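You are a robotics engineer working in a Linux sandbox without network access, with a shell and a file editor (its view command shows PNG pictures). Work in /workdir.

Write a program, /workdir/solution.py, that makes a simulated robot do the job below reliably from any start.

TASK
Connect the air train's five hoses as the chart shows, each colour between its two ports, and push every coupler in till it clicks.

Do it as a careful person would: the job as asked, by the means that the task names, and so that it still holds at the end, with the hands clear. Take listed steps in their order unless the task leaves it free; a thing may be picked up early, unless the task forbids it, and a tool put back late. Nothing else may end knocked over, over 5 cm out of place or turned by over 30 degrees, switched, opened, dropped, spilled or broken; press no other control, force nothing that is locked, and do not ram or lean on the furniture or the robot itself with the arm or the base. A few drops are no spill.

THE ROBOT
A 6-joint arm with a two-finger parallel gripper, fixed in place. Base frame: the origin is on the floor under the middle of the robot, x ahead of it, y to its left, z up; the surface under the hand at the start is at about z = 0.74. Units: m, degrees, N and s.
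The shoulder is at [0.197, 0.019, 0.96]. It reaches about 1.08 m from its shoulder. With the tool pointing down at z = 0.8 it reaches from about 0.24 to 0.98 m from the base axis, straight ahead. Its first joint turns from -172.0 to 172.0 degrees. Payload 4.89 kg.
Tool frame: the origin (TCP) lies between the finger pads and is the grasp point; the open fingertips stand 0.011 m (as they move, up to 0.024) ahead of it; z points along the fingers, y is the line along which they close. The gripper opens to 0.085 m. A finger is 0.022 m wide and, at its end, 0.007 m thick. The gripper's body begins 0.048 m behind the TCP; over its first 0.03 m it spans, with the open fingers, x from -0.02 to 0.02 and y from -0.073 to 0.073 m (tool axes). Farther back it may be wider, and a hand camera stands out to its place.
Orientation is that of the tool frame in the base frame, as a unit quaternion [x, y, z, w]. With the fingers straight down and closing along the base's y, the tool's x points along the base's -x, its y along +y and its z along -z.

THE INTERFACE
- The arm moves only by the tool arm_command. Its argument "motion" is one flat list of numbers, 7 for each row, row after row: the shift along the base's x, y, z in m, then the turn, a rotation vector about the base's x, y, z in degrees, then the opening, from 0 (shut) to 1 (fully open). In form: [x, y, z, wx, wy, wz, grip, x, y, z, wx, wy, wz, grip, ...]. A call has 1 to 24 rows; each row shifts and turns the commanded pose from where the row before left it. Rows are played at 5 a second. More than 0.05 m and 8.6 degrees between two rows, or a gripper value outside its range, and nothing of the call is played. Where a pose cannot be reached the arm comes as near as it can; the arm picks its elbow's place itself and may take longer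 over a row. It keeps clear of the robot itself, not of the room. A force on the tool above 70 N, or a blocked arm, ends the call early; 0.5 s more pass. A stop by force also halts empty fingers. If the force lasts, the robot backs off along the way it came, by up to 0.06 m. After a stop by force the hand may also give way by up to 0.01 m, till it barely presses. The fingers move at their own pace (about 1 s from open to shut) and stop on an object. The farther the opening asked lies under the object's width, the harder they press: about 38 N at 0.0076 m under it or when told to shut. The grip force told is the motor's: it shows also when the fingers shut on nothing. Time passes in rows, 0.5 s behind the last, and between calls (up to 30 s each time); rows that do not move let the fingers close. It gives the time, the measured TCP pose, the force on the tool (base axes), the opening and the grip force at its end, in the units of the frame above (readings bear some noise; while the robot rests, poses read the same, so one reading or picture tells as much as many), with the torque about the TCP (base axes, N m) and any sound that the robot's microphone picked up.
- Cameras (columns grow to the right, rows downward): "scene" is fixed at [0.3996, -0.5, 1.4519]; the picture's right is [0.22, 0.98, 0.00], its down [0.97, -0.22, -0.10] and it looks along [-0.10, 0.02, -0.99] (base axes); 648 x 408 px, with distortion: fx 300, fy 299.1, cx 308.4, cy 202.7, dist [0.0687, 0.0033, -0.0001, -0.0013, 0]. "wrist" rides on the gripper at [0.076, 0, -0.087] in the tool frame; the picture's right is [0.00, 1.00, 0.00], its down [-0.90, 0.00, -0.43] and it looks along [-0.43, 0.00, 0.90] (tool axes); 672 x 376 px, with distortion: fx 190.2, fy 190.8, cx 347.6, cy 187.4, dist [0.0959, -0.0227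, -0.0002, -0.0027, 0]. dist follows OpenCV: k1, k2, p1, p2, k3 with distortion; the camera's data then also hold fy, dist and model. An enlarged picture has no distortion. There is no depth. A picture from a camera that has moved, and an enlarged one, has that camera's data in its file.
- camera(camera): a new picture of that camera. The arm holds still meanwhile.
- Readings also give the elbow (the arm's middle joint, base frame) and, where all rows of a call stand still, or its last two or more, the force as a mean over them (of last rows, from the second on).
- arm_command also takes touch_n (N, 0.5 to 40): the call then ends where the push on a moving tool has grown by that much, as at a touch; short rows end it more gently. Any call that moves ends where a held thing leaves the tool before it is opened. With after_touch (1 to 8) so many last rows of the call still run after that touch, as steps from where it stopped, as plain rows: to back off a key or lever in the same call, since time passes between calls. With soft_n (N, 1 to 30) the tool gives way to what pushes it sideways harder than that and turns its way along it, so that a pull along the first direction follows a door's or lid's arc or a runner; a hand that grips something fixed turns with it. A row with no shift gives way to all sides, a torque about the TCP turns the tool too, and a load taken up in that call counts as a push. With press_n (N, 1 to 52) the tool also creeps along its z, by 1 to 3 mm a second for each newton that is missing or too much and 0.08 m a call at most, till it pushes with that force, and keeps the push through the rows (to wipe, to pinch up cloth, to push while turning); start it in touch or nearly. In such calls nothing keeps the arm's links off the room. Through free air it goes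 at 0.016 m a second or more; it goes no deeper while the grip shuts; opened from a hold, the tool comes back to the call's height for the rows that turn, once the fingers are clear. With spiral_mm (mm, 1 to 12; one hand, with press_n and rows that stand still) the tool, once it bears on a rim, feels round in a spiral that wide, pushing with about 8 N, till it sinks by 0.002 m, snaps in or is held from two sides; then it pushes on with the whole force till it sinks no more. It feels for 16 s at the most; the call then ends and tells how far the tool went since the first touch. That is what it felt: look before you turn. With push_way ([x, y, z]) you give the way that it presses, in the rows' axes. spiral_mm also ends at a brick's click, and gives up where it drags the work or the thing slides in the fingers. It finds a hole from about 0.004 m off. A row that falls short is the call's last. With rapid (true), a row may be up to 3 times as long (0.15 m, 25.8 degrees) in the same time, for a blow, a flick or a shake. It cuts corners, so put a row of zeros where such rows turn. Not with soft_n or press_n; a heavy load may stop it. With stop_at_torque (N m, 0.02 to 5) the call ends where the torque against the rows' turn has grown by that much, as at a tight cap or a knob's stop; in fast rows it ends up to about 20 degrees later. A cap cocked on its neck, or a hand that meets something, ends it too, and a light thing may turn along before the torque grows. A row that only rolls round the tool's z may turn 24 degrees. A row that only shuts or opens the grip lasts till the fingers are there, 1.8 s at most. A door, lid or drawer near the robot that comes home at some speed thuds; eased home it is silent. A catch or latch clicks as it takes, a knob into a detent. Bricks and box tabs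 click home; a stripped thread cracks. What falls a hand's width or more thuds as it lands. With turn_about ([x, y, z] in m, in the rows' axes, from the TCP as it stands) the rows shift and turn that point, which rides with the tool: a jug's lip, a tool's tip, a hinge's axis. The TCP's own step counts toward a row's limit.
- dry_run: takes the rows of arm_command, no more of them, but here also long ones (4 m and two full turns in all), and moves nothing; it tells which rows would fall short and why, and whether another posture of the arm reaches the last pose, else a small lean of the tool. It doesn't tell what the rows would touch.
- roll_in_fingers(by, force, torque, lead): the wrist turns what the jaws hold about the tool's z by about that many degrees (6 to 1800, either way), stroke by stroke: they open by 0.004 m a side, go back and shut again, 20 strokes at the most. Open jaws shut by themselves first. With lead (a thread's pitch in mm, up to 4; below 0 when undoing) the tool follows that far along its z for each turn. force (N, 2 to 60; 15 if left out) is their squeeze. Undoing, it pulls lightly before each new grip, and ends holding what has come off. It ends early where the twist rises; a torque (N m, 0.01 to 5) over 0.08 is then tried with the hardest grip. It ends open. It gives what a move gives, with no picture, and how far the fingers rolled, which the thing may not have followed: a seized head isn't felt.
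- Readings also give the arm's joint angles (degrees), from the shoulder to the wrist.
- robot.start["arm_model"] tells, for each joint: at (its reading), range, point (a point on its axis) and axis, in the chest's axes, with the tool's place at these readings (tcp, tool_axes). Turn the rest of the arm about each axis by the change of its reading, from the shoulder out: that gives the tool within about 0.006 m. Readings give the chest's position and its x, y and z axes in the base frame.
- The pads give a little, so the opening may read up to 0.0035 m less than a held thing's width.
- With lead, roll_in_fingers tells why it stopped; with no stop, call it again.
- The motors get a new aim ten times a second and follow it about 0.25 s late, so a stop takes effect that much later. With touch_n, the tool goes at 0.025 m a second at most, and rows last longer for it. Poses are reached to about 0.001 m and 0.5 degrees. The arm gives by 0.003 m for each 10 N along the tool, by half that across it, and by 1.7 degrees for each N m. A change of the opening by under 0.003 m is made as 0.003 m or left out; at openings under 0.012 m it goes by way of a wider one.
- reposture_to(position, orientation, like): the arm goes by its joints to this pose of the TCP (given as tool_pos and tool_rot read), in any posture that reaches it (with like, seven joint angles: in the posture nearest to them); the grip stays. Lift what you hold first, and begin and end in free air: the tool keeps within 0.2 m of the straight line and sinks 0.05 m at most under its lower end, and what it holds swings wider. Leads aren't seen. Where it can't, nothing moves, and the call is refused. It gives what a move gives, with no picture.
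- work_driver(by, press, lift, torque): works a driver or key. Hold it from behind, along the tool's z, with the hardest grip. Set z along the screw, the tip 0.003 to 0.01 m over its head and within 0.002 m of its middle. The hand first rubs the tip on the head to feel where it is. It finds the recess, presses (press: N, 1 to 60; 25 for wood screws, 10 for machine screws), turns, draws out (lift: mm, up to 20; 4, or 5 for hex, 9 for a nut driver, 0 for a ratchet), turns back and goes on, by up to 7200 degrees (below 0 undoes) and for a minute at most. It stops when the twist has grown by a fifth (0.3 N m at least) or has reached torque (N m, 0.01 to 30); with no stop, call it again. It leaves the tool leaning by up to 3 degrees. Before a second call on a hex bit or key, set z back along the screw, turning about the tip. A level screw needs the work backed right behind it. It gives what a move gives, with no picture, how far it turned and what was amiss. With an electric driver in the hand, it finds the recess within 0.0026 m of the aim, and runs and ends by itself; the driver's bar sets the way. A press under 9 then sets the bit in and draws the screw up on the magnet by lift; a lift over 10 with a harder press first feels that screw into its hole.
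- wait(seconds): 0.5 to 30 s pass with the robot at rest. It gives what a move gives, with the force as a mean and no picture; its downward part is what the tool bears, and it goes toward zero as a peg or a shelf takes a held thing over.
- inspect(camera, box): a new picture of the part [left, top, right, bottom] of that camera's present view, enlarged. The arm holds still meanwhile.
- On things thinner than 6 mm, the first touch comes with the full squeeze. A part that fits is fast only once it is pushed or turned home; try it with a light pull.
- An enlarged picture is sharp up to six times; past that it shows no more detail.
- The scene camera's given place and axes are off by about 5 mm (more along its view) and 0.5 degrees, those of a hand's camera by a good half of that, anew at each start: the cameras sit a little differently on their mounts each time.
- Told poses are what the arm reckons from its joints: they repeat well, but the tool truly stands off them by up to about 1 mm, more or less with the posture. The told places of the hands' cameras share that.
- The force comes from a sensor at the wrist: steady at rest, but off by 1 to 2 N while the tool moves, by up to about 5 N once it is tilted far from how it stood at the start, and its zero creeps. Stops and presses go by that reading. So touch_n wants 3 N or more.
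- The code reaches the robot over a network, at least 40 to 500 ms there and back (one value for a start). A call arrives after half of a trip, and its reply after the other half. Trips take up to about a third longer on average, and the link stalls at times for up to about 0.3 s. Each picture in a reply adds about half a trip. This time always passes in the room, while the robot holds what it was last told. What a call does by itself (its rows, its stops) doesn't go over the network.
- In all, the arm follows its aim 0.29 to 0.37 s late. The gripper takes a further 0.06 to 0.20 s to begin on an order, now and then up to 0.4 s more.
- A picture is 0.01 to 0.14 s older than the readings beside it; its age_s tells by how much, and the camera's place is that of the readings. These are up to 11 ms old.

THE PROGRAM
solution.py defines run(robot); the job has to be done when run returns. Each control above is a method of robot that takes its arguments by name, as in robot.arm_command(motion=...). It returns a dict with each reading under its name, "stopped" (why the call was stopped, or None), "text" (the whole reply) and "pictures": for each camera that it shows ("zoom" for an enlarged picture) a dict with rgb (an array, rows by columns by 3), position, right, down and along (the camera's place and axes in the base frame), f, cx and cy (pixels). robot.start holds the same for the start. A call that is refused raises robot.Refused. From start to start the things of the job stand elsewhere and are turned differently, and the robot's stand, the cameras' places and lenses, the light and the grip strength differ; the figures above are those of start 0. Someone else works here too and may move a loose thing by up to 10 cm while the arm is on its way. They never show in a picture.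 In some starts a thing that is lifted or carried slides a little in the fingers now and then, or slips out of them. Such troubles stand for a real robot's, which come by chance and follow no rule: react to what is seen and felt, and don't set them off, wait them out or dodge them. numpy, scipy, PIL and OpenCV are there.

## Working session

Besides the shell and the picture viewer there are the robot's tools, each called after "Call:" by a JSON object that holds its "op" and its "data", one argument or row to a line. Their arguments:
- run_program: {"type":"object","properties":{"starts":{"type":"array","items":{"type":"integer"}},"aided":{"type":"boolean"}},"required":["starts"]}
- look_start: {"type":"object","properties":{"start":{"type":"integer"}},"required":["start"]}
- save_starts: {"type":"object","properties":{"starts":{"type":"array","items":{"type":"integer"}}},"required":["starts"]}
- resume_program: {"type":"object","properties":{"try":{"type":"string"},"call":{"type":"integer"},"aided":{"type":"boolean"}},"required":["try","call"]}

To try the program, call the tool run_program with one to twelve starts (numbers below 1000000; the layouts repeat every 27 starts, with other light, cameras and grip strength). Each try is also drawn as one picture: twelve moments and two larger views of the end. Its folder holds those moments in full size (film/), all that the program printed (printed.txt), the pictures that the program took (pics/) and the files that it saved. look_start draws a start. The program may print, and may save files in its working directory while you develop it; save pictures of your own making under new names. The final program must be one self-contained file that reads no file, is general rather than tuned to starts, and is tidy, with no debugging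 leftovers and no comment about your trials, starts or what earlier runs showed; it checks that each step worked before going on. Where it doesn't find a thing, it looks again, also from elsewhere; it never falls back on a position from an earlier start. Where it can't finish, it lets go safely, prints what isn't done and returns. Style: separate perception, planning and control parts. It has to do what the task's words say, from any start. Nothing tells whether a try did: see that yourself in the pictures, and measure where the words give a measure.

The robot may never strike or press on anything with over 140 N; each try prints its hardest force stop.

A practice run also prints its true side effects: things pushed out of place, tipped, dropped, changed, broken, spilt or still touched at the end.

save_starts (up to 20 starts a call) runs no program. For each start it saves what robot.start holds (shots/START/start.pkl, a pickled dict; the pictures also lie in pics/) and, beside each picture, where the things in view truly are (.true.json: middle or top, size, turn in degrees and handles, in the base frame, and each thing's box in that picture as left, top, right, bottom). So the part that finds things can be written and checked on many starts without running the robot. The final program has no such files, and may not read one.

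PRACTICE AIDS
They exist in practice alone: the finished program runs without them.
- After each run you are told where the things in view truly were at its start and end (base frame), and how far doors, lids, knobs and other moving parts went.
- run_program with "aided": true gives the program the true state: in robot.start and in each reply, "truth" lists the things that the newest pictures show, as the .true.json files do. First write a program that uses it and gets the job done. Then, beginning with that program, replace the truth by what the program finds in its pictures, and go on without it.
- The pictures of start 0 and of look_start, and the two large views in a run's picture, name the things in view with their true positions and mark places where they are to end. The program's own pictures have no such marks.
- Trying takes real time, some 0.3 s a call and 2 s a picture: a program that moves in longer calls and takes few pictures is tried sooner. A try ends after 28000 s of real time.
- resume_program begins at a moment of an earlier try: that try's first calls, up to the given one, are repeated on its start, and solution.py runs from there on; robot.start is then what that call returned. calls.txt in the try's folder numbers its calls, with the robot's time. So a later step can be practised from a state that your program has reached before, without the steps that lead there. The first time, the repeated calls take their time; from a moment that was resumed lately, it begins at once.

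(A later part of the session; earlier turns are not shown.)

View /workdir/view/a.png

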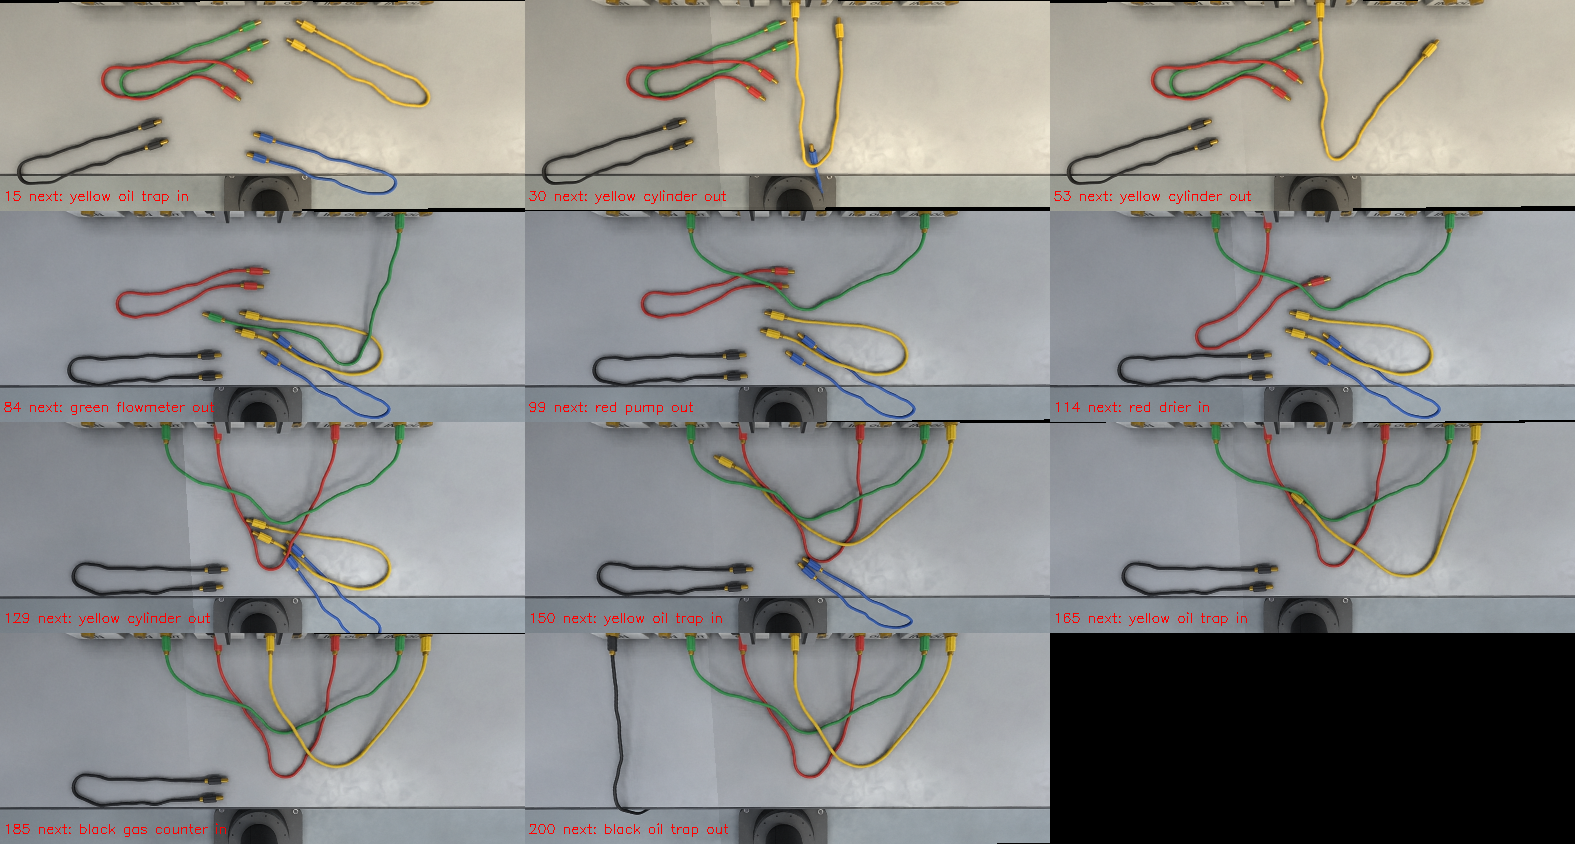

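```bash
cd /workdir && wc -l src/*.py && cat src/00_head.py src/30_plan.py
```

```text
  169 src/00_head.py
  139 src/10_view.py
  100 src/20_map.py
  193 src/25_fit.py
  250 src/30_plan.py
  113 src/40_arm.py
  441 src/50_job.py
 1405 total
"""Connect the five hoses of the air train as its chart shows.

The program works from the hand camera alone. It finds the row of ports and
calibrates the camera on it. Then, coupler by coupler, it surveys the bench,
picks a coupler that the fingers can reach (or first draws one clear by its
hose), carries it to its port, pushes it in until it snaps and checks its seat.

Parts: 1 the job and its geometry, 2 perception, 3 planning, 4 control, 5 the job's steps.
"""
from dataclasses import dataclass, replace
from functools import cached_property

import cv2
import numpy as np
from scipy import ndimage
from scipy.optimize import least_squares
from scipy.spatial.transform import Rotation
from scipy.special import expit

# ----------------------------------------------------------------------------
# 1. The job and its geometry (m, degrees, N)
# ----------------------------------------------------------------------------

CHART = {
    "red": ("pump out", "drier in"),
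    "blue": ("drier out", "flowmeter in"),
    "green": ("flowmeter out", "cylinder in"),
    "yellow": ("cylinder out", "oil trap in"),
    "black": ("oil trap out", "gas counter in"),
}
# The train's build: how far each port lies to the left of the middle of the row.
PORTS = {
    "gas counter in": 0.300, "flowmeter in": 0.204, "flowmeter out": 0.156, "pump out": 0.060,
    "oil trap in": -0.036, "oil trap out": -0.084, "drier in": -0.156, "drier out": -0.204,
    "cylinder in": -0.276, "cylinder out": -0.324,
}
BENCH_Z = 0.74
PORT_Z = BENCH_Z + 0.042
PORT_LENGTH = 0.0115
UNIT_TOP = BENCH_Z + 0.082
TRAIN_HALF_LENGTH = 0.348
BENCH_DEPTH = 0.33

# A coupler's parts along its axis, from the middle of its sleeve: (from, to, radius).
TAIL = (-0.020, -0.013, 0.005)
SLEEVE = (-0.013, 0.013, 0.0074)
NOSE = (0.013, 0.027, 0.004)
HOSE_RADIUS = 0.0035
HOSE_LENGTH = 0.555
# A hose is a springy U: two stiff legs of this length, which hinge at its bend.
LEG = 0.27

FULL_OPENING = 0.085
FINGER_REACH = 0.0235
FINGER_HALF_WIDTH = 0.011
FINGER_THICKNESS = 0.007
FIRST_JOINT = np.array([0.06, 0.0])
WRIST_OFFSET = 0.134
CAMERA_IN_TOOL = np.array([0.076, 0.0, -0.087])

UP = np.array([0.0, 0.0, 1.0])


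def direction(heading, pitch=0.0):
    """Unit vector for a heading and a pitch (nose up is positive)."""
    h, p = np.radians([heading, pitch])
    return np.array([np.cos(h) * np.cos(p), np.sin(h) * np.cos(p), np.sin(p)])


def heading_of(vector):
    return float(np.degrees(np.arctan2(vector[1], vector[0])))


def wrapped(angle):
    return (angle + 180.0) % 360.0 - 180.0


def unit(vector):
    return vector / np.linalg.norm(vector, axis=-1, keepdims=True)


@dataclass
class Pose:
    """A pose of the hand: fingers down, tilted towards the heading and rolled about it.
    They close across the heading, and the camera is behind them."""
    position: np.ndarray
    heading: float
    tilt: float = 0.0
    roll: float = 0.0

    @staticmethod
    def of(position, axes):
        heading, roll, lean = Rotation.from_matrix(axes * [-1, 1, -1]).as_euler("ZXY", degrees=True)
        return Pose(position, heading, -lean, roll)

    @property
    def axes(self):
        turned = Rotation.from_euler("ZXY", [self.heading, self.roll, -self.tilt], degrees=True)
        return turned.as_matrix() * [-1, 1, -1]

    @property
    def wrist_turn(self):
        """The heading as seen from the arm; the wrist's stop lies near 180."""
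        return wrapped(self.heading - arm_heading(self.position))

    def shifted(self, by):
        return replace(self, position=self.position + by)

    def at_height(self, z):
        return self.shifted(UP * (z - self.position[2]))

    def way_to(self, goal, step, turn):
        """Even steps to the goal that don't take the wrist through its stop."""
        swing = (goal.wrist_turn - self.wrist_turn
                 + wrapped(arm_heading(goal.position) - arm_heading(self.position)))
        shift = goal.position - self.position
        angles = np.array([swing, goal.tilt - self.tilt, goal.roll - self.roll])
        count = int(max(1, np.ceil(np.linalg.norm(shift) / step), np.ceil(np.linalg.norm(angles) / turn)))
        return [Pose(self.position + shift * share, *([self.heading, self.tilt, self.roll] + angles * share))
                for share in np.arange(1, count + 1) / count]


def arm_heading(position):
    """The heading of the arm's plane while the hand is at this place; the wrist stands off to its left."""
    spoke = position[:2] - FIRST_JOINT
    return heading_of(spoke) - np.degrees(np.arcsin(min(WRIST_OFFSET / np.linalg.norm(spoke), 1.0)))


@dataclass
class Train:
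    """The row of units. Its own axes: ahead (into the ports), left and up."""
    middle: np.ndarray
    heading: float

    @property
    def axes(self):
        return np.column_stack([direction(self.heading), direction(self.heading + 90.0), UP])

    def place(self, ahead, left, z):
        return np.append(self.middle, 0.0) + self.axes @ [ahead, left, z]

    def local(self, points):
        return (np.asarray(points) - np.append(self.middle, 0.0)) @ self.axes

    def port(self, name):
        """The middle of the port's mouth."""
        return self.place(0.0, PORTS[name], PORT_Z)


@dataclass
class Coupler:
    colour: str
    centre: np.ndarray
    heading: float
    pitch: float = 0.0
    score: float = 0.0

    @property
    def axis(self):
        return direction(self.heading, self.pitch)

    def at(self, along):
        return self.centre + along * self.axis

    def is_near(self, other, reach):
        """Of the same colour, within reach and pointing much the same way."""
        return (self.colour == other.colour and np.linalg.norm(self.centre[:2] - other.centre[:2]) < reach
                and abs(wrapped(self.heading - other.heading)) < 40.0)


# ----------------------------------------------------------------------------
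# 3. Planning
# ----------------------------------------------------------------------------

GRASP_TILT = 13.0
GRASP_SETBACK = 0.002
GRASP_GAP = 0.022
TIGHT_GAP = 0.018
HOSE_GAP = 0.015
TIP_CLEARANCE = 0.0006
LEASH = 0.41

HAND_OUTLINE = np.array(
    [(x * side, y * flank, z) for side in (-1, 1) for flank in (-1, 1) for x, y, z in (
        (0.011, 0.019, 0.0235), (0.011, 0.025, 0.0), (0.014, 0.036, -0.022), (0.02, 0.052, -0.042),
        (0.02, 0.066, -0.058), (0.02, 0.066, -0.078))]
    + [(*(radius * direction(turn)[:2]), z) for turn in range(0, 360, 30)
       for radius, z in ((0.04, -0.09), (0.045, -0.16), (0.06, -0.22), (0.06, -0.3))]
    + [CAMERA_IN_TOOL + 0.022 * np.array([x, y, z]) for x in (-1, 1) for y in (-1, 1) for z in (-1, 1)])


def room_to_train(pose, train, plugged=()):
    """How far the hand could go towards the train before it touches a unit or a plugged coupler."""
    ahead, left, z = train.local(pose.position + HAND_OUTLINE @ pose.axes.T).T
    front = np.where(np.abs(z - PORT_Z) < 0.016, 0.0, PORT_LENGTH)
    for name in plugged:
        front[(np.abs(z - PORT_Z) < 0.014) & (np.abs(left - PORTS[name]) < 0.025)] = TAIL[0] - SLEEVE[1]
    front[(np.abs(left) > TRAIN_HALF_LENGTH + 0.03) | (z > BENCH_Z + 0.34)] = 0.1
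    return float(np.min(front - ahead))


def kept_off(pose, train, room, plugged=()):
    """The pose, drawn back as far as needed to leave this much room to the train."""
    return pose.shifted(-max(room - room_to_train(pose, train, plugged), 0.0) * train.axes[:, 0])


def route(start, goal, train, lowest=0.0):
    """Poses from start to goal that rise over `lowest` first and keep off the train."""
    high_start = start.at_height(max(start.position[2], lowest))
    high_goal = goal.at_height(max(goal.position[2], lowest))
    way = [high_start] + high_start.way_to(high_goal, 0.035, 7.0)
    short = [max(0.02 - room_to_train(pose, train), 0.0) for pose in way]
    short = ndimage.maximum_filter1d(short, 3)
    return [pose.shifted(-by * train.axes[:, 0]) for pose, by in zip(way, short)] + [goal]


def on_leash(pose, anchor):
    """The pose, lowered as far as a hose from the anchor to the hand asks."""
    headroom = np.sqrt(max(LEASH ** 2 - np.sum((pose.position - anchor)[:2] ** 2), 0.08 ** 2))
    return pose.at_height(min(pose.position[2], anchor[2] + headroom))


def pinch_pose(point, heading, tilt):
    """The hand with its fingertips just over the bench and its pads on both sides of the point."""
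    turn = wrapped(heading - arm_heading(point))
    pose = Pose(point, heading + np.clip(turn, -170.0, 170.0) - turn, tilt)
    lowest = FINGER_REACH * np.cos(np.radians(tilt)) + FINGER_HALF_WIDTH * abs(np.sin(np.radians(tilt)))
    rise = BENCH_Z + TIP_CLEARANCE + lowest - point[2]
    return pose.shifted(pose.axes[:, 2] * rise / pose.axes[2, 2])


def carried_along(pose, coupler, spot):
    """Where a hand on the coupler's hose has to go to bring the coupler to the spot."""
    swing = spot.heading - coupler.heading
    offset = Rotation.from_euler("z", swing, degrees=True).apply(pose.position - coupler.centre)
    return pinch_pose(np.append((spot.centre + offset)[:2], BENCH_Z + HOSE_RADIUS), pose.heading + swing, 0.0)


def footprint(gap):
    """The place that the fingertips take and enclose."""
    half = gap / 2 + FINGER_THICKNESS + 0.001
    return patch((-0.013, 0.013), (-half, half), 0.001)


class Surroundings:
    """A loose end on a map, with its hose's trail and what else is there."""

    def __init__(self, bench, coupler, plugged, trail=None):
        self.bench, self.coupler, self.plugged = bench, coupler, plugged
        self.trail = trace_hose(bench, coupler, LEG - 0.03) if trail is None else trail
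        self.obstacles = find_obstacles(bench, coupler, self.trail)

    def covered(self, points):
        """Which of these places have something on them, or may have a hose arching over them."""
        return np.max([self.bench.read(self.obstacles, self.bench.cast(points, BENCH_Z + height))
                       for height in (0.004, 0.016, 0.028, 0.04)], axis=0) > 0.5

    def reachable(self, pose):
        train = self.bench.train
        return room_to_train(pose, train, self.plugged) > 0.004 and train.local(pose.position)[0] > -BENCH_DEPTH - 0.005

    def landing(self, point, heading, radius, gap, tilt):
        """The hand's pose astride a round thing, set off to the side where that keeps the fingers clear, or None."""
        play = gap / 2 - radius - 0.0015
        asides = np.array([0.0, -0.5, 0.5, -1.0, 1.0]) * play
        middles = point + asides[:, None] * direction(heading + 90.0)
        areas = self.covered(laid_out(footprint(gap), middles, np.array(heading))).sum(axis=-1)
        best = np.argmin(areas + 2000 * np.abs(asides))
        pose = pinch_pose(middles[best], heading, tilt)
        return pose if areas[best] < 14 and self.reachable(pose) else None

    def hose_point(self, index):
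        """A point of the trail and its heading towards the coupler."""
        around = self.trail[max(index - 2, 0):index + 3]
        return np.append(self.trail[index][:2], BENCH_Z + HOSE_RADIUS), heading_of(around[0] - around[-1])

    def hose_landings(self, tilt, turns=(0.0,)):
        """(index on the trail, pose) for each clear place astride the hose, from the coupler on."""
        for index in range(3, len(self.trail) - 2):
            point, heading = self.hose_point(index)
            own = self.bench.read(self.bench.paint[self.coupler.colour], self.trail[index - 2:index + 3])
            for turn in turns if own.min() > 0.5 else ():
                pose = self.landing(point, heading + turn, HOSE_RADIUS, HOSE_GAP, tilt)
                if pose is not None:
                    yield index, pose
                    break

    def direct_grasp(self):
        return self.landing(self.coupler.at(-GRASP_SETBACK), self.coupler.heading, SLEEVE[2], GRASP_GAP, GRASP_TILT)

    def tight_grasp(self):
        """The hand's pose close astride the sleeve, whatever lies beside it. None where the train is too near."""
        pose = pinch_pose(self.coupler.at(-GRASP_SETBACK), self.coupler.heading, GRASP_TILT)
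        return pose if self.reachable(pose) else None

    def lies_along_train(self):
        """Whether the coupler and the hose next to it lie too near the train for the hand to stand astride."""
        return np.all(self.bench.train.local(self.trail[:14])[:, 0] > -0.075)

    def rake_landings(self):
        """Poses of the shut fingers just beyond the hose, on the train's side, the clearest first."""
        train, options = self.bench.train, []
        for index in range(3, len(self.trail) - 2, 2):
            point = self.hose_point(index)[0] + 0.018 * train.axes[:, 0]
            pose = kept_off(pinch_pose(point, train.heading, 20.0), train, 0.003, self.plugged)
            area = self.covered(laid_out(footprint(0.0), point, np.array(train.heading))).sum()
            short = train.local(point)[0] - train.local(pose.position + FINGER_REACH * pose.axes[:, 2])[0]
            options.append((area + 2 * index + 2e4 * max(short, 0.0), pose))
        return [pose for _, pose in sorted(options, key=lambda option: option[0])]

    def sliding_grasps(self):
        """Ways that come down astride the hose and run along it to the sleeve."""
        grasp = pinch_pose(self.coupler.at(-GRASP_SETBACK), self.coupler.heading, GRASP_TILT)
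        behind = grasp.shifted(-0.032 * self.coupler.axis)
        for index, pose in self.hose_landings(GRASP_TILT):
            way = [pose] + [pinch_pose(*self.hose_point(i), GRASP_TILT) for i in range(index - 4, 5, -4)] + [behind, grasp]
            if index > 18:
                return
            if all(self.reachable(step) and abs(step.wrist_turn - grasp.wrist_turn) < 50.0 for step in way):
                yield way

    def clear_spot(self, anchored, away=0.0):
        """Where the coupler would lie clear and stay: its leg swung about the hose's bend, by `away` or more."""
        bench, coupler = self.bench, self.coupler
        free = ndimage.distance_transform_edt(1 - self.obstacles) * bench.cell
        other_leg = self.obstacles * (bench.paint[coupler.colour] > 0.5)
        bend = self.trail[-1] if np.linalg.norm(self.trail[-1] - coupler.centre) > 0.15 else coupler.at(-LEG)
        leg = (coupler.centre - bend) * [1, 1, 0]
        options = []
        for swing in np.arange(-60.0, 61.0, 3.0):
            for stretch in np.arange(-0.03, 0.031, 0.015) * (1 if anchored else 2):
                swung = (np.linalg.norm(leg) + stretch) * direction(heading_of(leg) + swing)
                spot = replace(coupler, heading=coupler.heading + swing, centre=coupler.centre - leg + swung)
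                if np.linalg.norm(spot.centre - coupler.centre) < away:
                    continue
                body = np.linspace(spot.at(-0.02), spot.at(0.02), 5)
                clearance = min(bench.read(free, bench.cast(body, BENCH_Z + height)).min() for height in (0.004, 0.03))
                room = room_to_train(pinch_pose(spot.centre, spot.heading, GRASP_TILT), bench.train, PORTS)
                inside = bench.train.local(spot.centre)[0] + BENCH_DEPTH
                crossing = bench.read(other_leg, np.linspace(coupler.at(-0.05), spot.at(-0.05), 80)).max()
                options.append((min(clearance, 0.036) + min(room, 0.035) + 2 * min(inside, 0.05) - 0.02 * crossing
                                - 0.0003 * abs(swing) - (0.3 if anchored else 0.1) * abs(stretch), spot))
        return max(options, key=lambda option: option[0])[1]


def room_for(train, coupler, plugged):
    """The room that the hand would have to the train while it grips this coupler."""
    return room_to_train(pinch_pose(coupler.at(-GRASP_SETBACK), coupler.heading, GRASP_TILT), train, plugged)


def first_ends(bench, couplers, ports, plugged):
    """The two (coupler, port) to begin a hose with, the better first. The coupler should be easy to take,
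    the bend should move little and the U should open, so that the other end stays where it lies."""
    def effort(choice):
        coupler, other, port, side = choice
        bend = train.port(port) - (LEG + SLEEVE[1]) * train.axes[:, 0]
        opening = side * wrapped(heading_of(other.centre - bend) - train.heading)
        return (np.linalg.norm(bend - coupler.at(-LEG)) + min(0.01 * max(15.0 - opening, 0.0), 0.4)
                + 10.0 * np.clip(0.006 - room_for(train, coupler, plugged), 0.0, 0.1)
                + 1.0 * (room_for(train, coupler, plugged) < 0.006))

    train = bench.train
    left = np.cross(UP, couplers[0].axis + couplers[-1].axis)
    couplers = sorted(couplers, key=lambda coupler: coupler.centre @ left)
    right_port, left_port = sorted(ports, key=PORTS.get)
    choices = [(couplers[0], couplers[-1], right_port, 1), (couplers[-1], couplers[0], left_port, -1)]
    return [(coupler, port) for coupler, _, port, _ in sorted(choices, key=effort)]


def choose_end(bench, loose, plugged, attempts):
    """The next (coupler, port). A begun hose comes first, then those that lie on top of other loose ones,
    then those near the train, over which the rest would come to lie. What resists has to wait."""
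    options = []
    for colour, couplers in loose.items():
        ports = [port for port in CHART[colour] if port not in plugged]
        depth = -np.mean([bench.train.local(coupler.at(-0.05))[0] for coupler in couplers])
        buried = any(lying_over(bench, coupler, LEG) & set(loose) for coupler in couplers)
        cost = (depth - 1.0 * (len(ports) == 1) + 0.3 * (len(couplers) < len(ports)) + 0.3 * buried
                + 0.6 * (attempts[colour] // 3))
        if len(ports) == 1:
            options.append((cost, (couplers[0], ports[0])))
        else:
            options.append((cost, first_ends(bench, couplers, ports, plugged)[attempts[colour] % 4 == 3]))
    return min(options, key=lambda option: option[0])[1]


@dataclass
class Hold:
    """How a coupler sits in the hand: its sleeve's middle and its axis in the tool frame."""
    colour: str
    centre: np.ndarray
    axis: np.ndarray

    @staticmethod
    def of(coupler, pose):
        return Hold(coupler.colour, (coupler.centre - pose.position) @ pose.axes, coupler.axis @ pose.axes)

    def coupler(self, pose):
        axis = pose.axes @ self.axis
        return Coupler(self.colour, pose.position + pose.axes @ self.centre,
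                       heading_of(axis), float(np.degrees(np.arcsin(axis[2]))))

    @property
    def level_tilt(self):
        """The hand's tilt at which the coupler lies level."""
        return float(np.degrees(np.arctan2(self.axis[2], -self.axis[0])))

    def pose_for(self, point, along, heading, pitch=0.0):
        """The pose that brings the coupler's point `along` its axis to `point`, at this heading and pitch."""
        pose = Pose(point, heading, float(np.clip(self.level_tilt + pitch, 9.0, 33.0)))
        return pose.shifted(-pose.axes @ (self.centre + along * self.axis))

    @property
    def fit_to_push(self):
        """Deep enough between the pads, with the sleeve's front free and not too far from level."""
        front = self.centre + SLEEVE[1] * self.axis
        return (0.0 < self.level_tilt < 31.0 and -0.025 < front[0] < -0.0095
                and self.centre[2] < FINGER_REACH - 0.0005)
```

```bash
cd /workdir && cat src/50_job.py
```

```text
# ----------------------------------------------------------------------------
# 5. The job's steps
# ----------------------------------------------------------------------------

TRAVEL_Z = BENCH_Z + 0.11
# Heights to carry an end at: low where its hose runs under another, else so that the hose clears those under it.
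LOW_CARRY_Z = BENCH_Z + 0.13
FIRST_CARRY_Z = BENCH_Z + 0.22
SECOND_CARRY_Z = BENCH_Z + 0.32
# The hand tips forward as it presses, so each push (force, pitch) begins with the coupler's nose up.
PUSHES = ((26.0, 4.5), (28.0, 8.0), (30.0, 3.0))
MOST_ROUNDS = 22
COLOUR_OF = {port: colour for colour, ports in CHART.items() for port in ports}


class Job:
    def __init__(self, robot):
        self.arm = Arm(robot)
        self.train = None
        self.bench = None
        self.plugged = set()
        self.attempts = dict.fromkeys(CHART, 0)
        self.failed_pinches = []
        self.false_sightings = []
        self.sounds_checked = 0

    # Getting about and looking

    def go(self, goal, lowest=TRAVEL_Z, **options):
        if not self.arm.move(*route(self.arm.pose, goal, self.train, lowest), **options):
            raise Trouble("the arm didn't get where it should")

    def view_ports(self, left, turn=0.0, distance=0.09, height=0.175, tilt=30.0):
        """A view of the ports round `left`, from `turn` degrees off their axis."""
        middle = self.train.place(0.0, left, PORT_Z)
        heading = self.train.heading + turn
        pose = Pose(middle - distance * direction(heading), heading, tilt).at_height(BENCH_Z + height)
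        self.arm.move(*route(self.arm.pose, pose, self.train, TRAVEL_Z), settle=2)
        return self.arm.look_at(middle, 2.0)

    def locate_train(self):
        """Look round for the row of ports, then measure it and the camera from near by."""
        facing = np.clip(heading_of(self.arm.pose.position), -55.0, 55.0)
        for azimuth in sorted(facing + np.arange(-90.0, 91.0, 30.0), key=lambda a: abs(a - facing) + 0.2 * abs(a)):
            if abs(azimuth) > 100.0:
                continue
            self.arm.move(Pose(0.47 * direction(azimuth) + 1.09 * UP, azimuth, 20.0), settle=1)
            self.train = find_train(self.arm.look(1.0))
            if self.train is None:
                continue
            pictures = [self.view_ports(*place).picture for place in (
                (0.19, 0.0), (0.11, -42.0, 0.13), (-0.03, 0.0, 0.06, 0.12, 28.0), (-0.13, 42.0, 0.13), (-0.22, 0.0))]
            fitted = calibrate(pictures, self.train)
            if fitted:
                self.train, self.arm.mount = fitted
                print("train", self.train, self.arm.mount)  # DEV
                return
            self.arm.move(self.arm.pose.shifted(-0.1 * self.train.axes[:, 0]).at_height(1.09))
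        raise Trouble("the air train wasn't found")

    def survey(self, left=0.0, ahead=-0.09):
        """Map the bench from above. Gives the loose couplers of each unfinished hose."""
        self.arm.move(*route(self.arm.pose, Pose(self.train.place(ahead, left, BENCH_Z + 0.36),
                                                 self.train.heading, -13.0), self.train, TRAVEL_Z), settle=1)
        views = [self.arm.look(1.8, u, 0.285) for u in (0.317, 0.717)]
        self.bench = BenchMap(views, self.train, (-0.38, 0.01), (-0.58, 0.58))
        loose = {}
        for colour, ports in CHART.items():
            missing = len(set(ports) - self.plugged)
            found = [coupler for coupler in (self.lying_couplers(self.bench, colour) if missing else ())
                     if len(trace_hose(self.bench, coupler, 0.08)) > 10
                     and not any(coupler.is_near(other, 0.015) for other in self.false_sightings)]
            if found and missing == 1:
                end, _ = follow_from_port(self.bench, colour, self.anchor(colour))
                found.sort(key=lambda coupler: -coupler.score - 0.3 * (end is not None and coupler.is_near(end, 0.05)))
            if found:
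                loose[colour] = found[:missing]
        return loose

    def lying_couplers(self, bench, colour):
        """The couplers on the map, without the plugged ones that are cast on it."""
        sleeves = [self.train.port(name) - SLEEVE[1] * self.train.axes[:, 0]
                   for name in CHART[colour] if name in self.plugged]
        casts = [Coupler(colour, bench.cast(sleeve, PORT_Z), self.train.heading) for sleeve in sleeves]
        return [coupler for coupler in find_couplers(bench, colour, 0.55)
                if not any(coupler.is_near(cast, 0.015) for cast in casts)]

    def look_down(self, point, heading):
        """A close view and map of a point's surroundings, from as straight above it as the train allows."""
        self.arm.grip = GRASP_GAP / FULL_OPENING
        over = pinch_pose(point, heading, 0.0).at_height(BENCH_Z + 0.165)
        over = over.shifted(CAMERA_IN_TOOL[0] * direction(over.heading))
        self.go(kept_off(over, self.train, 0.015), settle=2)
        view = self.arm.look_at(point - 0.012 * direction(over.heading), 2.4)
        ahead, left, _ = self.train.local(point)
        return view, BenchMap([view], self.train, (ahead - 0.12, ahead + 0.12), (left - 0.12, left + 0.12))

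    def examine(self, coupler):
        """The surroundings of a coupler as a close view shows them."""
        view, bench = self.look_down(coupler.at(-0.03), coupler.heading)
        near = [other for other in self.lying_couplers(bench, coupler.colour) if other.is_near(coupler, 0.025)]
        if not near:
            self.false_sightings.append(coupler)
            raise Trouble(f"no {coupler.colour} coupler lies where one seemed to")
        nearest = min(near, key=lambda other: np.linalg.norm(other.centre - coupler.centre))
        return Surroundings(bench, fit_lying(view, nearest), self.plugged)

    # Taking hold and letting go

    def untried(self, pose):
        return all(np.linalg.norm(place[:2] - pose.position[:2]) > 0.012 for place in self.failed_pinches)

    def feel_down(self, pose, gap):
        """Lower the fingers, this far open, till they touch. Gives how far above the pose they stopped."""
        arm = self.arm
        arm.grip = gap / FULL_OPENING
        over = pose.shifted(0.016 * UP)
        above = np.linalg.norm(arm.pose.position[:2] - pose.position[:2]) < 0.005
        if not arm.move(*([] if above else route(arm.pose, pose.shifted(0.05 * UP), self.train, TRAVEL_Z)), over, settle=1):
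            raise Trouble("the hand didn't get over its place")
        arm.move(pose, step=0.003, touch_n=5.0)
        print("   short", round((arm.measured().position[2] - pose.position[2]) * 1e3, 1))  # DEV
        return arm.measured().position[2] - pose.position[2]

    def come_down(self, pose, gap):
        """Set the fingers down on the bench. What they land on, they roll aside by spreading."""
        self.failed_pinches.append(pose.position)
        for _ in range(5):
            if self.feel_down(pose, gap) < 0.003:
                return
            self.arm.spread(gap + 0.03, 5.0)
            print("   spread", round((self.arm.pose.position[2] - pose.position[2]) * 1e3, 1))  # DEV
            self.arm.move(pose.at_height(self.arm.pose.position[2] + 0.012))
            self.arm.set_gap(gap)
        raise Trouble("the fingers came down on something")

    def close_on(self, width):
        self.arm.set_gap(0.0)
        if not -0.003 < self.arm.gap - width < 0.0015:
            print("   gap", self.arm.gap)  # DEV
            self.arm.set_gap(GRASP_GAP + 0.004)
            raise Trouble("the fingers closed on the wrong thing")
        self.failed_pinches.pop()

    def back_out(self, coupler, distance=0.0):
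        """Draw the held end back along the bench by `distance`, and on till it is out from under the ports."""
        shift = -distance * coupler.axis
        foremost = max(self.train.local(coupler.at(along) + shift)[0] for along in (TAIL[0], NOSE[1]))
        shift = shift - max(foremost + 0.045, 0.0) * self.train.axes[:, 0]
        if shift.any():
            goal = kept_off(self.arm.pose.shifted(shift + 0.003 * UP), self.train, 0.005)
            if not self.arm.move(goal, step=0.005, touch_n=8.0):
                raise Trouble(f"the {coupler.colour} hose is caught")

    def take(self, near):
        """Grip a coupler's sleeve, from above or by running along its hose. None where that can't be done."""
        arm, coupler = self.arm, near.coupler
        clear, tight = near.direct_grasp(), near.tight_grasp()
        way = next((way for way in near.sliding_grasps() if self.untried(way[0])), None)
        run_up = 0.0
        if coupler.score > 0.5 and clear is not None and self.untried(clear):
            print("   direct", round(coupler.score, 2))  # DEV
            self.come_down(clear, GRASP_GAP)
        elif coupler.score > 0.65 and tight is not None and self.untried(tight):
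            print("   tight", round(coupler.score, 2))  # DEV
            self.come_down(tight, TIGHT_GAP)
        elif coupler.score > 0.45 and way is not None:
            print("   sliding", round(coupler.score, 2), round(np.linalg.norm(way[0].position - way[-1].position), 3))  # DEV
            self.come_down(way[0], HOSE_GAP)
            for gap in (0.036, 0.025):
                arm.set_gap(gap)
            if not arm.move(*[pose.shifted(0.001 * UP) for pose in way[1:]], way[-1], step=0.005, touch_n=8.0):
                raise Trouble("the fingers met something on their way to the sleeve")
            run_up = 0.04
        else:
            return None
        self.close_on(2 * SLEEVE[2])
        pose = arm.measured()
        hold = Hold.of(replace(coupler, heading=pose.heading), pose)
        hold.centre[1] = 0.0
        self.back_out(coupler, run_up)
        return hold

    def take_hose(self, far, near=None):
        """Pinch a hose at the clear place nearest to its loose end. Gives that place's index on the trail."""
        def first_landing(surroundings):
            return next((landing for landing in surroundings.hose_landings(0.0, (0.0, 180.0))
                         if self.untried(landing[1])), None)

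        landing = near and first_landing(near)
        if not landing:
            index, pose = first_landing(far) or (len(far.trail) // 2, None)
            _, bench = self.look_down(*far.hose_point(index))
            trail = snapped(bench, far.coupler.colour, far.trail)
            landing = first_landing(Surroundings(bench, far.coupler, self.plugged, trail))
            if not landing:
                self.failed_pinches.append(far.trail[index])
                raise Trouble(f"there is no room to take the {far.coupler.colour} hose")
        print("   hose", landing[0], self.train.local(landing[1].position))  # DEV
        self.come_down(landing[1], HOSE_GAP)
        self.close_on(2 * HOSE_RADIUS)
        return landing[0]

    def anchor(self, colour):
        """The port in which one end of this hose sits, if there is one."""
        return next((name for name in CHART[colour] if name in self.plugged), None)

    def draw_clear(self, far, near=None):
        """Swing a hemmed-in coupler by its hose to a free place."""
        coupler = (near or far).coupler
        spot = far.clear_spot(self.anchor(coupler.colour) is not None, away=0.045)
        print("   draw to", self.train.local(spot.centre)[:2], round(wrapped(spot.heading - self.train.heading)))  # DEV
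        loose_length = TRAIL_STEP * self.take_hose(far, near)
        down = kept_off(carried_along(self.arm.pose, coupler, spot), self.train, 0.015)
        self.back_out(coupler)
        overhang = max(-self.train.local(coupler.at(NOSE[1]))[0] - BENCH_DEPTH, 0.0)
        self.go(down.shifted(0.02 * UP), lowest=down.position[2] + 0.04 + 0.8 * loose_length + overhang, step=0.02)
        self.let_go()

    def rake_out(self, near):
        """Pull a hose that lies along the train away from it with the shut fingertips."""
        pose = next((pose for pose in near.rake_landings() if self.untried(pose)), None)
        if pose is None:
            raise Trouble(f"the {near.coupler.colour} hose can't be raked out")
        print("   rake", self.train.local(pose.position))  # DEV
        self.failed_pinches.append(pose.position)
        self.feel_down(pose, 0.002)
        pull = 0.05 - min(room_for(self.train, near.coupler, self.plugged), 0.0)
        self.arm.move(self.arm.pose.shifted(-pull * self.train.axes[:, 0]), step=0.005, touch_n=10.0)
        self.arm.move(self.arm.pose.at_height(TRAVEL_Z))

    def fetch_up(self, far, port):
        """Raise a hose whose loose leg hangs over the bench's edge, so that it springs back over the bench."""
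        index = self.take_hose(far)
        start, tail = self.arm.pose, self.train.port(port) + (TAIL[0] - SLEEVE[1]) * self.train.axes[:, 0]
        reach = TRAIL_STEP * (len(far.trail) - index) - 0.03
        outward = unit((start.position - tail) * [1, 1, 0])
        rise = min(0.22, 0.85 * reach)
        top = replace(start, position=tail + np.sqrt(reach ** 2 - rise ** 2) * outward + (rise + 0.02) * UP)
        between = replace(start, position=tail + reach * unit(start.position + top.position - 2 * tail))
        self.arm.move(kept_off(between, self.train, 0.02), kept_off(top, self.train, 0.02), step=0.01, touch_n=6.0)
        self.go(kept_off(start.shifted(0.02 * UP - 0.06 * outward), self.train, 0.02), lowest=0.0, step=0.015)
        self.let_go()

    def let_go(self):
        """Open the fingers and rise. What they still hold in the air is set down first."""
        arm = self.arm
        if arm.holding:
            over = kept_off(arm.pose.at_height(BENCH_Z + 0.05), self.train, 0.02, self.plugged)
            arm.move(over.at_height(arm.pose.position[2]),
                     over.at_height(min(BENCH_Z + 0.045, arm.pose.position[2])), step=0.02)
            arm.move(over.at_height(BENCH_Z + 0.028), step=0.004, touch_n=5.0)
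        self.open_and_rise()

    def open_and_rise(self):
        self.arm.set_gap(0.026)
        self.arm.move(self.arm.pose.at_height(max(TRAVEL_Z, self.arm.pose.position[2])))

    # Plugging in

    def check_hold(self, gripped, port):
        """Measure how the coupler sits in the hand, which stands before this port."""
        if self.arm.gap < 2 * SLEEVE[2] - 0.003:
            raise Trouble(f"the {gripped.colour} coupler slipped out")
        view = self.arm.look(3.6, v=0.63)
        pose = self.arm.measured()
        fitted = fit_held(view, gripped.coupler(pose), (self.train.port(port), self.train.heading))
        seen = Hold.of(fitted, pose)
        print("   held", (seen.centre * 1e3).round(1), round(seen.level_tilt, 1), "was", (gripped.centre * 1e3).round(1), round(gripped.level_tilt, 1), round(fitted.score, 2))  # DEV
        return seen if fitted.score > 0.33 else None

    def push_home(self, force):
        """Push the held coupler into the port before it. True where it snapped in."""
        mark = len(self.arm.sounds)
        self.arm.press_in(self.train.axes[:, 0], force, 0.005)
        print("   push", self.arm.sounds[mark:], (self.arm.reading.get("the tool went since the first touch", np.zeros(3)) @ self.train.axes * 1e3).round(1), self.arm.reading["stopped"][18:30] if self.arm.reading["stopped"] else None)  # DEV
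        return self.arm.heard("snap", mark) and not self.arm.heard("pop", mark)

    def carry(self, hold, goal, height):
        """Lift the held end, take it to the goal and lower it there, without straining its hose."""
        arm, port = self.arm, self.anchor(hold.colour)

        def slack(pose):
            return pose if port is None else on_leash(pose, self.train.port(port))

        if not arm.move(slack(arm.pose.at_height(max(height, arm.pose.position[2]))), step=0.01, touch_n=6.0):
            print("   rise stopped", round(arm.pose.position[2] - BENCH_Z, 3), arm.reading["stopped"])  # DEV
            if not arm.holding:
                raise Trouble(f"the {hold.colour} coupler slipped out")
            height = max(arm.pose.position[2] - 0.05, LOW_CARRY_Z)
        way = route(arm.pose.at_height(height), goal, self.train, height)
        if not arm.move(*map(slack, way[:-1]), goal, step=0.025, settle=1):
            raise Trouble(f"the {hold.colour} coupler didn't get where it should")

    def plug(self, gripped, port, height):
        """Carry the held coupler to its port and push it in. True where it snapped in."""
        arm, ahead = self.arm, self.train.axes[:, 0]

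        def before(hold, distance, pitch=0.0):
            return hold.pose_for(self.train.port(port) - distance * ahead, NOSE[1], self.train.heading, pitch)

        self.carry(gripped, before(gripped, 0.032), height)
        for force, pitch in PUSHES:
            hold = self.check_hold(gripped, port)
            if hold is None or not hold.fit_to_push:
                break
            if arm.move(before(hold, 0.012, pitch), before(hold, 0.003, pitch), step=0.008) and self.push_home(force):
                self.plugged.add(port)
                self.attempts[hold.colour] = 0
                self.open_and_rise()
                return True
            arm.move(arm.pose.shifted(-0.02 * ahead), step=0.005)
            arm.move(before(gripped, 0.032), settle=1)
        return False

    def lay_down(self, hold, spot):
        down = hold.pose_for(spot.centre, 0.0, spot.heading)
        self.carry(hold, kept_off(down.shifted(0.02 * UP), self.train, 0.02), LOW_CARRY_Z)
        self.let_go()

    def reseat(self, port):
        """Grip a coupler that sits loosely in its port and push it home."""
        arm, ahead = self.arm, self.train.axes[:, 0]
        level = Coupler(COLOUR_OF[port], np.append(self.train.middle, BENCH_Z + SLEEVE[2]), self.train.heading)
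        hold = Hold.of(level, pinch_pose(level.at(-0.006), self.train.heading, GRASP_TILT))
        pose = hold.pose_for(self.train.port(port), SLEEVE[1], self.train.heading)
        arm.grip = 0.028 / FULL_OPENING
        self.go(pose.shifted(0.03 * UP - 0.008 * ahead))
        if arm.move(pose, step=0.004, touch_n=5.0):
            arm.set_gap(0.0)
            self.push_home(PUSHES[0][0])
        self.open_and_rise()

    def check_ports(self, ports):
        """Look at these ports, and keep as plugged only those whose couplers are home."""
        self.sounds_checked = len(self.arm.sounds)
        for port in sorted(ports, key=PORTS.get):
            for attempt in range(4):
                state = port_state(self.view_port(port, (0.0, 0.0, -25.0, 25.0)[attempt]),
                                   self.train, port, COLOUR_OF[port])
                if state == "partly in":
                    self.reseat(port)
                elif state != "unclear":
                    break
            if state in ("home", "partly in"):
                self.plugged.add(port)
            elif state == "empty":
                self.plugged.discard(port)

    def view_port(self, port, turn):
        mouth = self.train.port(port)
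        heading = self.train.heading + turn
        self.go(Pose(mouth - 0.022 * direction(heading), heading, GRASP_TILT).at_height(TRAVEL_Z + 0.01), settle=1)
        return self.arm.look_at(mouth - 0.015 * self.train.axes[:, 0], 4.0)

    # The whole job

    def connect(self, coupler, port):
        """Bring one end into its port, or else to a place where it can be taken."""
        near = self.examine(coupler)
        far = Surroundings(self.bench, coupler, self.plugged)
        anchored = self.anchor(coupler.colour) is not None
        hold = self.take(near)
        if hold is not None:
            covered = lying_over(self.bench, coupler, HOSE_LENGTH - 0.15)
            height = LOW_CARRY_Z if covered else SECOND_CARRY_Z if anchored else FIRST_CARRY_Z
            print("   under", *covered)  # DEV
            if not self.plug(hold, port, height):
                self.lay_down(hold, far.clear_spot(anchored))
                raise Trouble(f"the {coupler.colour} coupler didn't go into {port} and was laid down")
        elif near.tight_grasp() is None and near.lies_along_train():
            self.rake_out(near)
        else:
            self.draw_clear(far, near)

    def retrieve(self, port):
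        """Follow the hose in this port to its end, which no view shows, and move that end into the open."""
        coupler, trail = follow_from_port(self.bench, COLOUR_OF[port], port)
        if coupler is None:
            self.check_ports([port])
            raise Trouble(f"the hose in {port} can't be followed")
        hanging = TRAIL_STEP * len(trail) < LEG + 0.1
        far = Surroundings(self.bench, coupler, self.plugged, trail if hanging else trail[:-round(LEG / TRAIL_STEP)])
        print("lost", port, len(trail), self.train.local(trail[0])[:2])  # DEV
        if hanging:
            self.fetch_up(far, port)
        else:
            self.draw_clear(far)
        self.false_sightings.clear()

    def next_step(self):
        begun = [port for port in self.plugged if not set(CHART[COLOUR_OF[port]]) <= self.plugged]
        wanted = {COLOUR_OF[port] for port in begun if self.attempts[COLOUR_OF[port]] < 6}
        for left, ahead in ((0.0, -0.09), (0.16, -0.12), (-0.16, -0.12)):
            loose = self.survey(left, ahead)
            if loose and wanted <= set(loose):
                break
        hidden = [port for port in begun if COLOUR_OF[port] not in loose and (COLOUR_OF[port] in wanted or not loose)]
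        if not loose and not hidden:
            self.false_sightings.clear()
            self.check_ports(PORTS)
            return
        coupler, port = (None, hidden[0]) if hidden else choose_end(self.bench, loose, self.plugged, self.attempts)
        self.attempts[COLOUR_OF[port]] += 1
        try:
            if hidden:
                self.retrieve(port)
            else:
                print("end", coupler.colour, port, self.train.local(coupler.centre)[:2].round(3), round(wrapped(coupler.heading - self.train.heading)), round(coupler.score, 2), "".join(c[0] * len(v) if c != "black" else "k" * len(v) for c, v in loose.items()))  # DEV
                self.connect(coupler, port)
        except Trouble as trouble:
            print(f"Trying again: {trouble}.")
            self.let_go()

    def work(self):
        self.locate_train()
        for _ in range(MOST_ROUNDS):
            if len(self.plugged) < len(PORTS):
                self.next_step()
            if len(self.plugged) == len(PORTS) or self.arm.heard("pop", self.sounds_checked):
                self.check_ports(self.plugged)
            if len(self.plugged) == len(PORTS):
                return

    def withdraw(self):
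        self.let_go()
        if self.train is not None:
            rest = Pose(self.train.place(-0.2, 0.0, BENCH_Z + 0.28), self.train.heading)
            self.arm.move(*route(self.arm.pose, rest, self.train, TRAVEL_Z))


def run(robot):
    job = Job(robot)
    try:
        job.work()
    except (Trouble, robot.Refused) as trouble:
        print(f"Stopped: {trouble}.")
    job.withdraw()
    undone = [f"{COLOUR_OF[port]} to {port}" for port in PORTS if port not in job.plugged]
    print("Not done: " + ", ".join(undone) + "." if undone else "All five hoses are connected and clicked home.")
```

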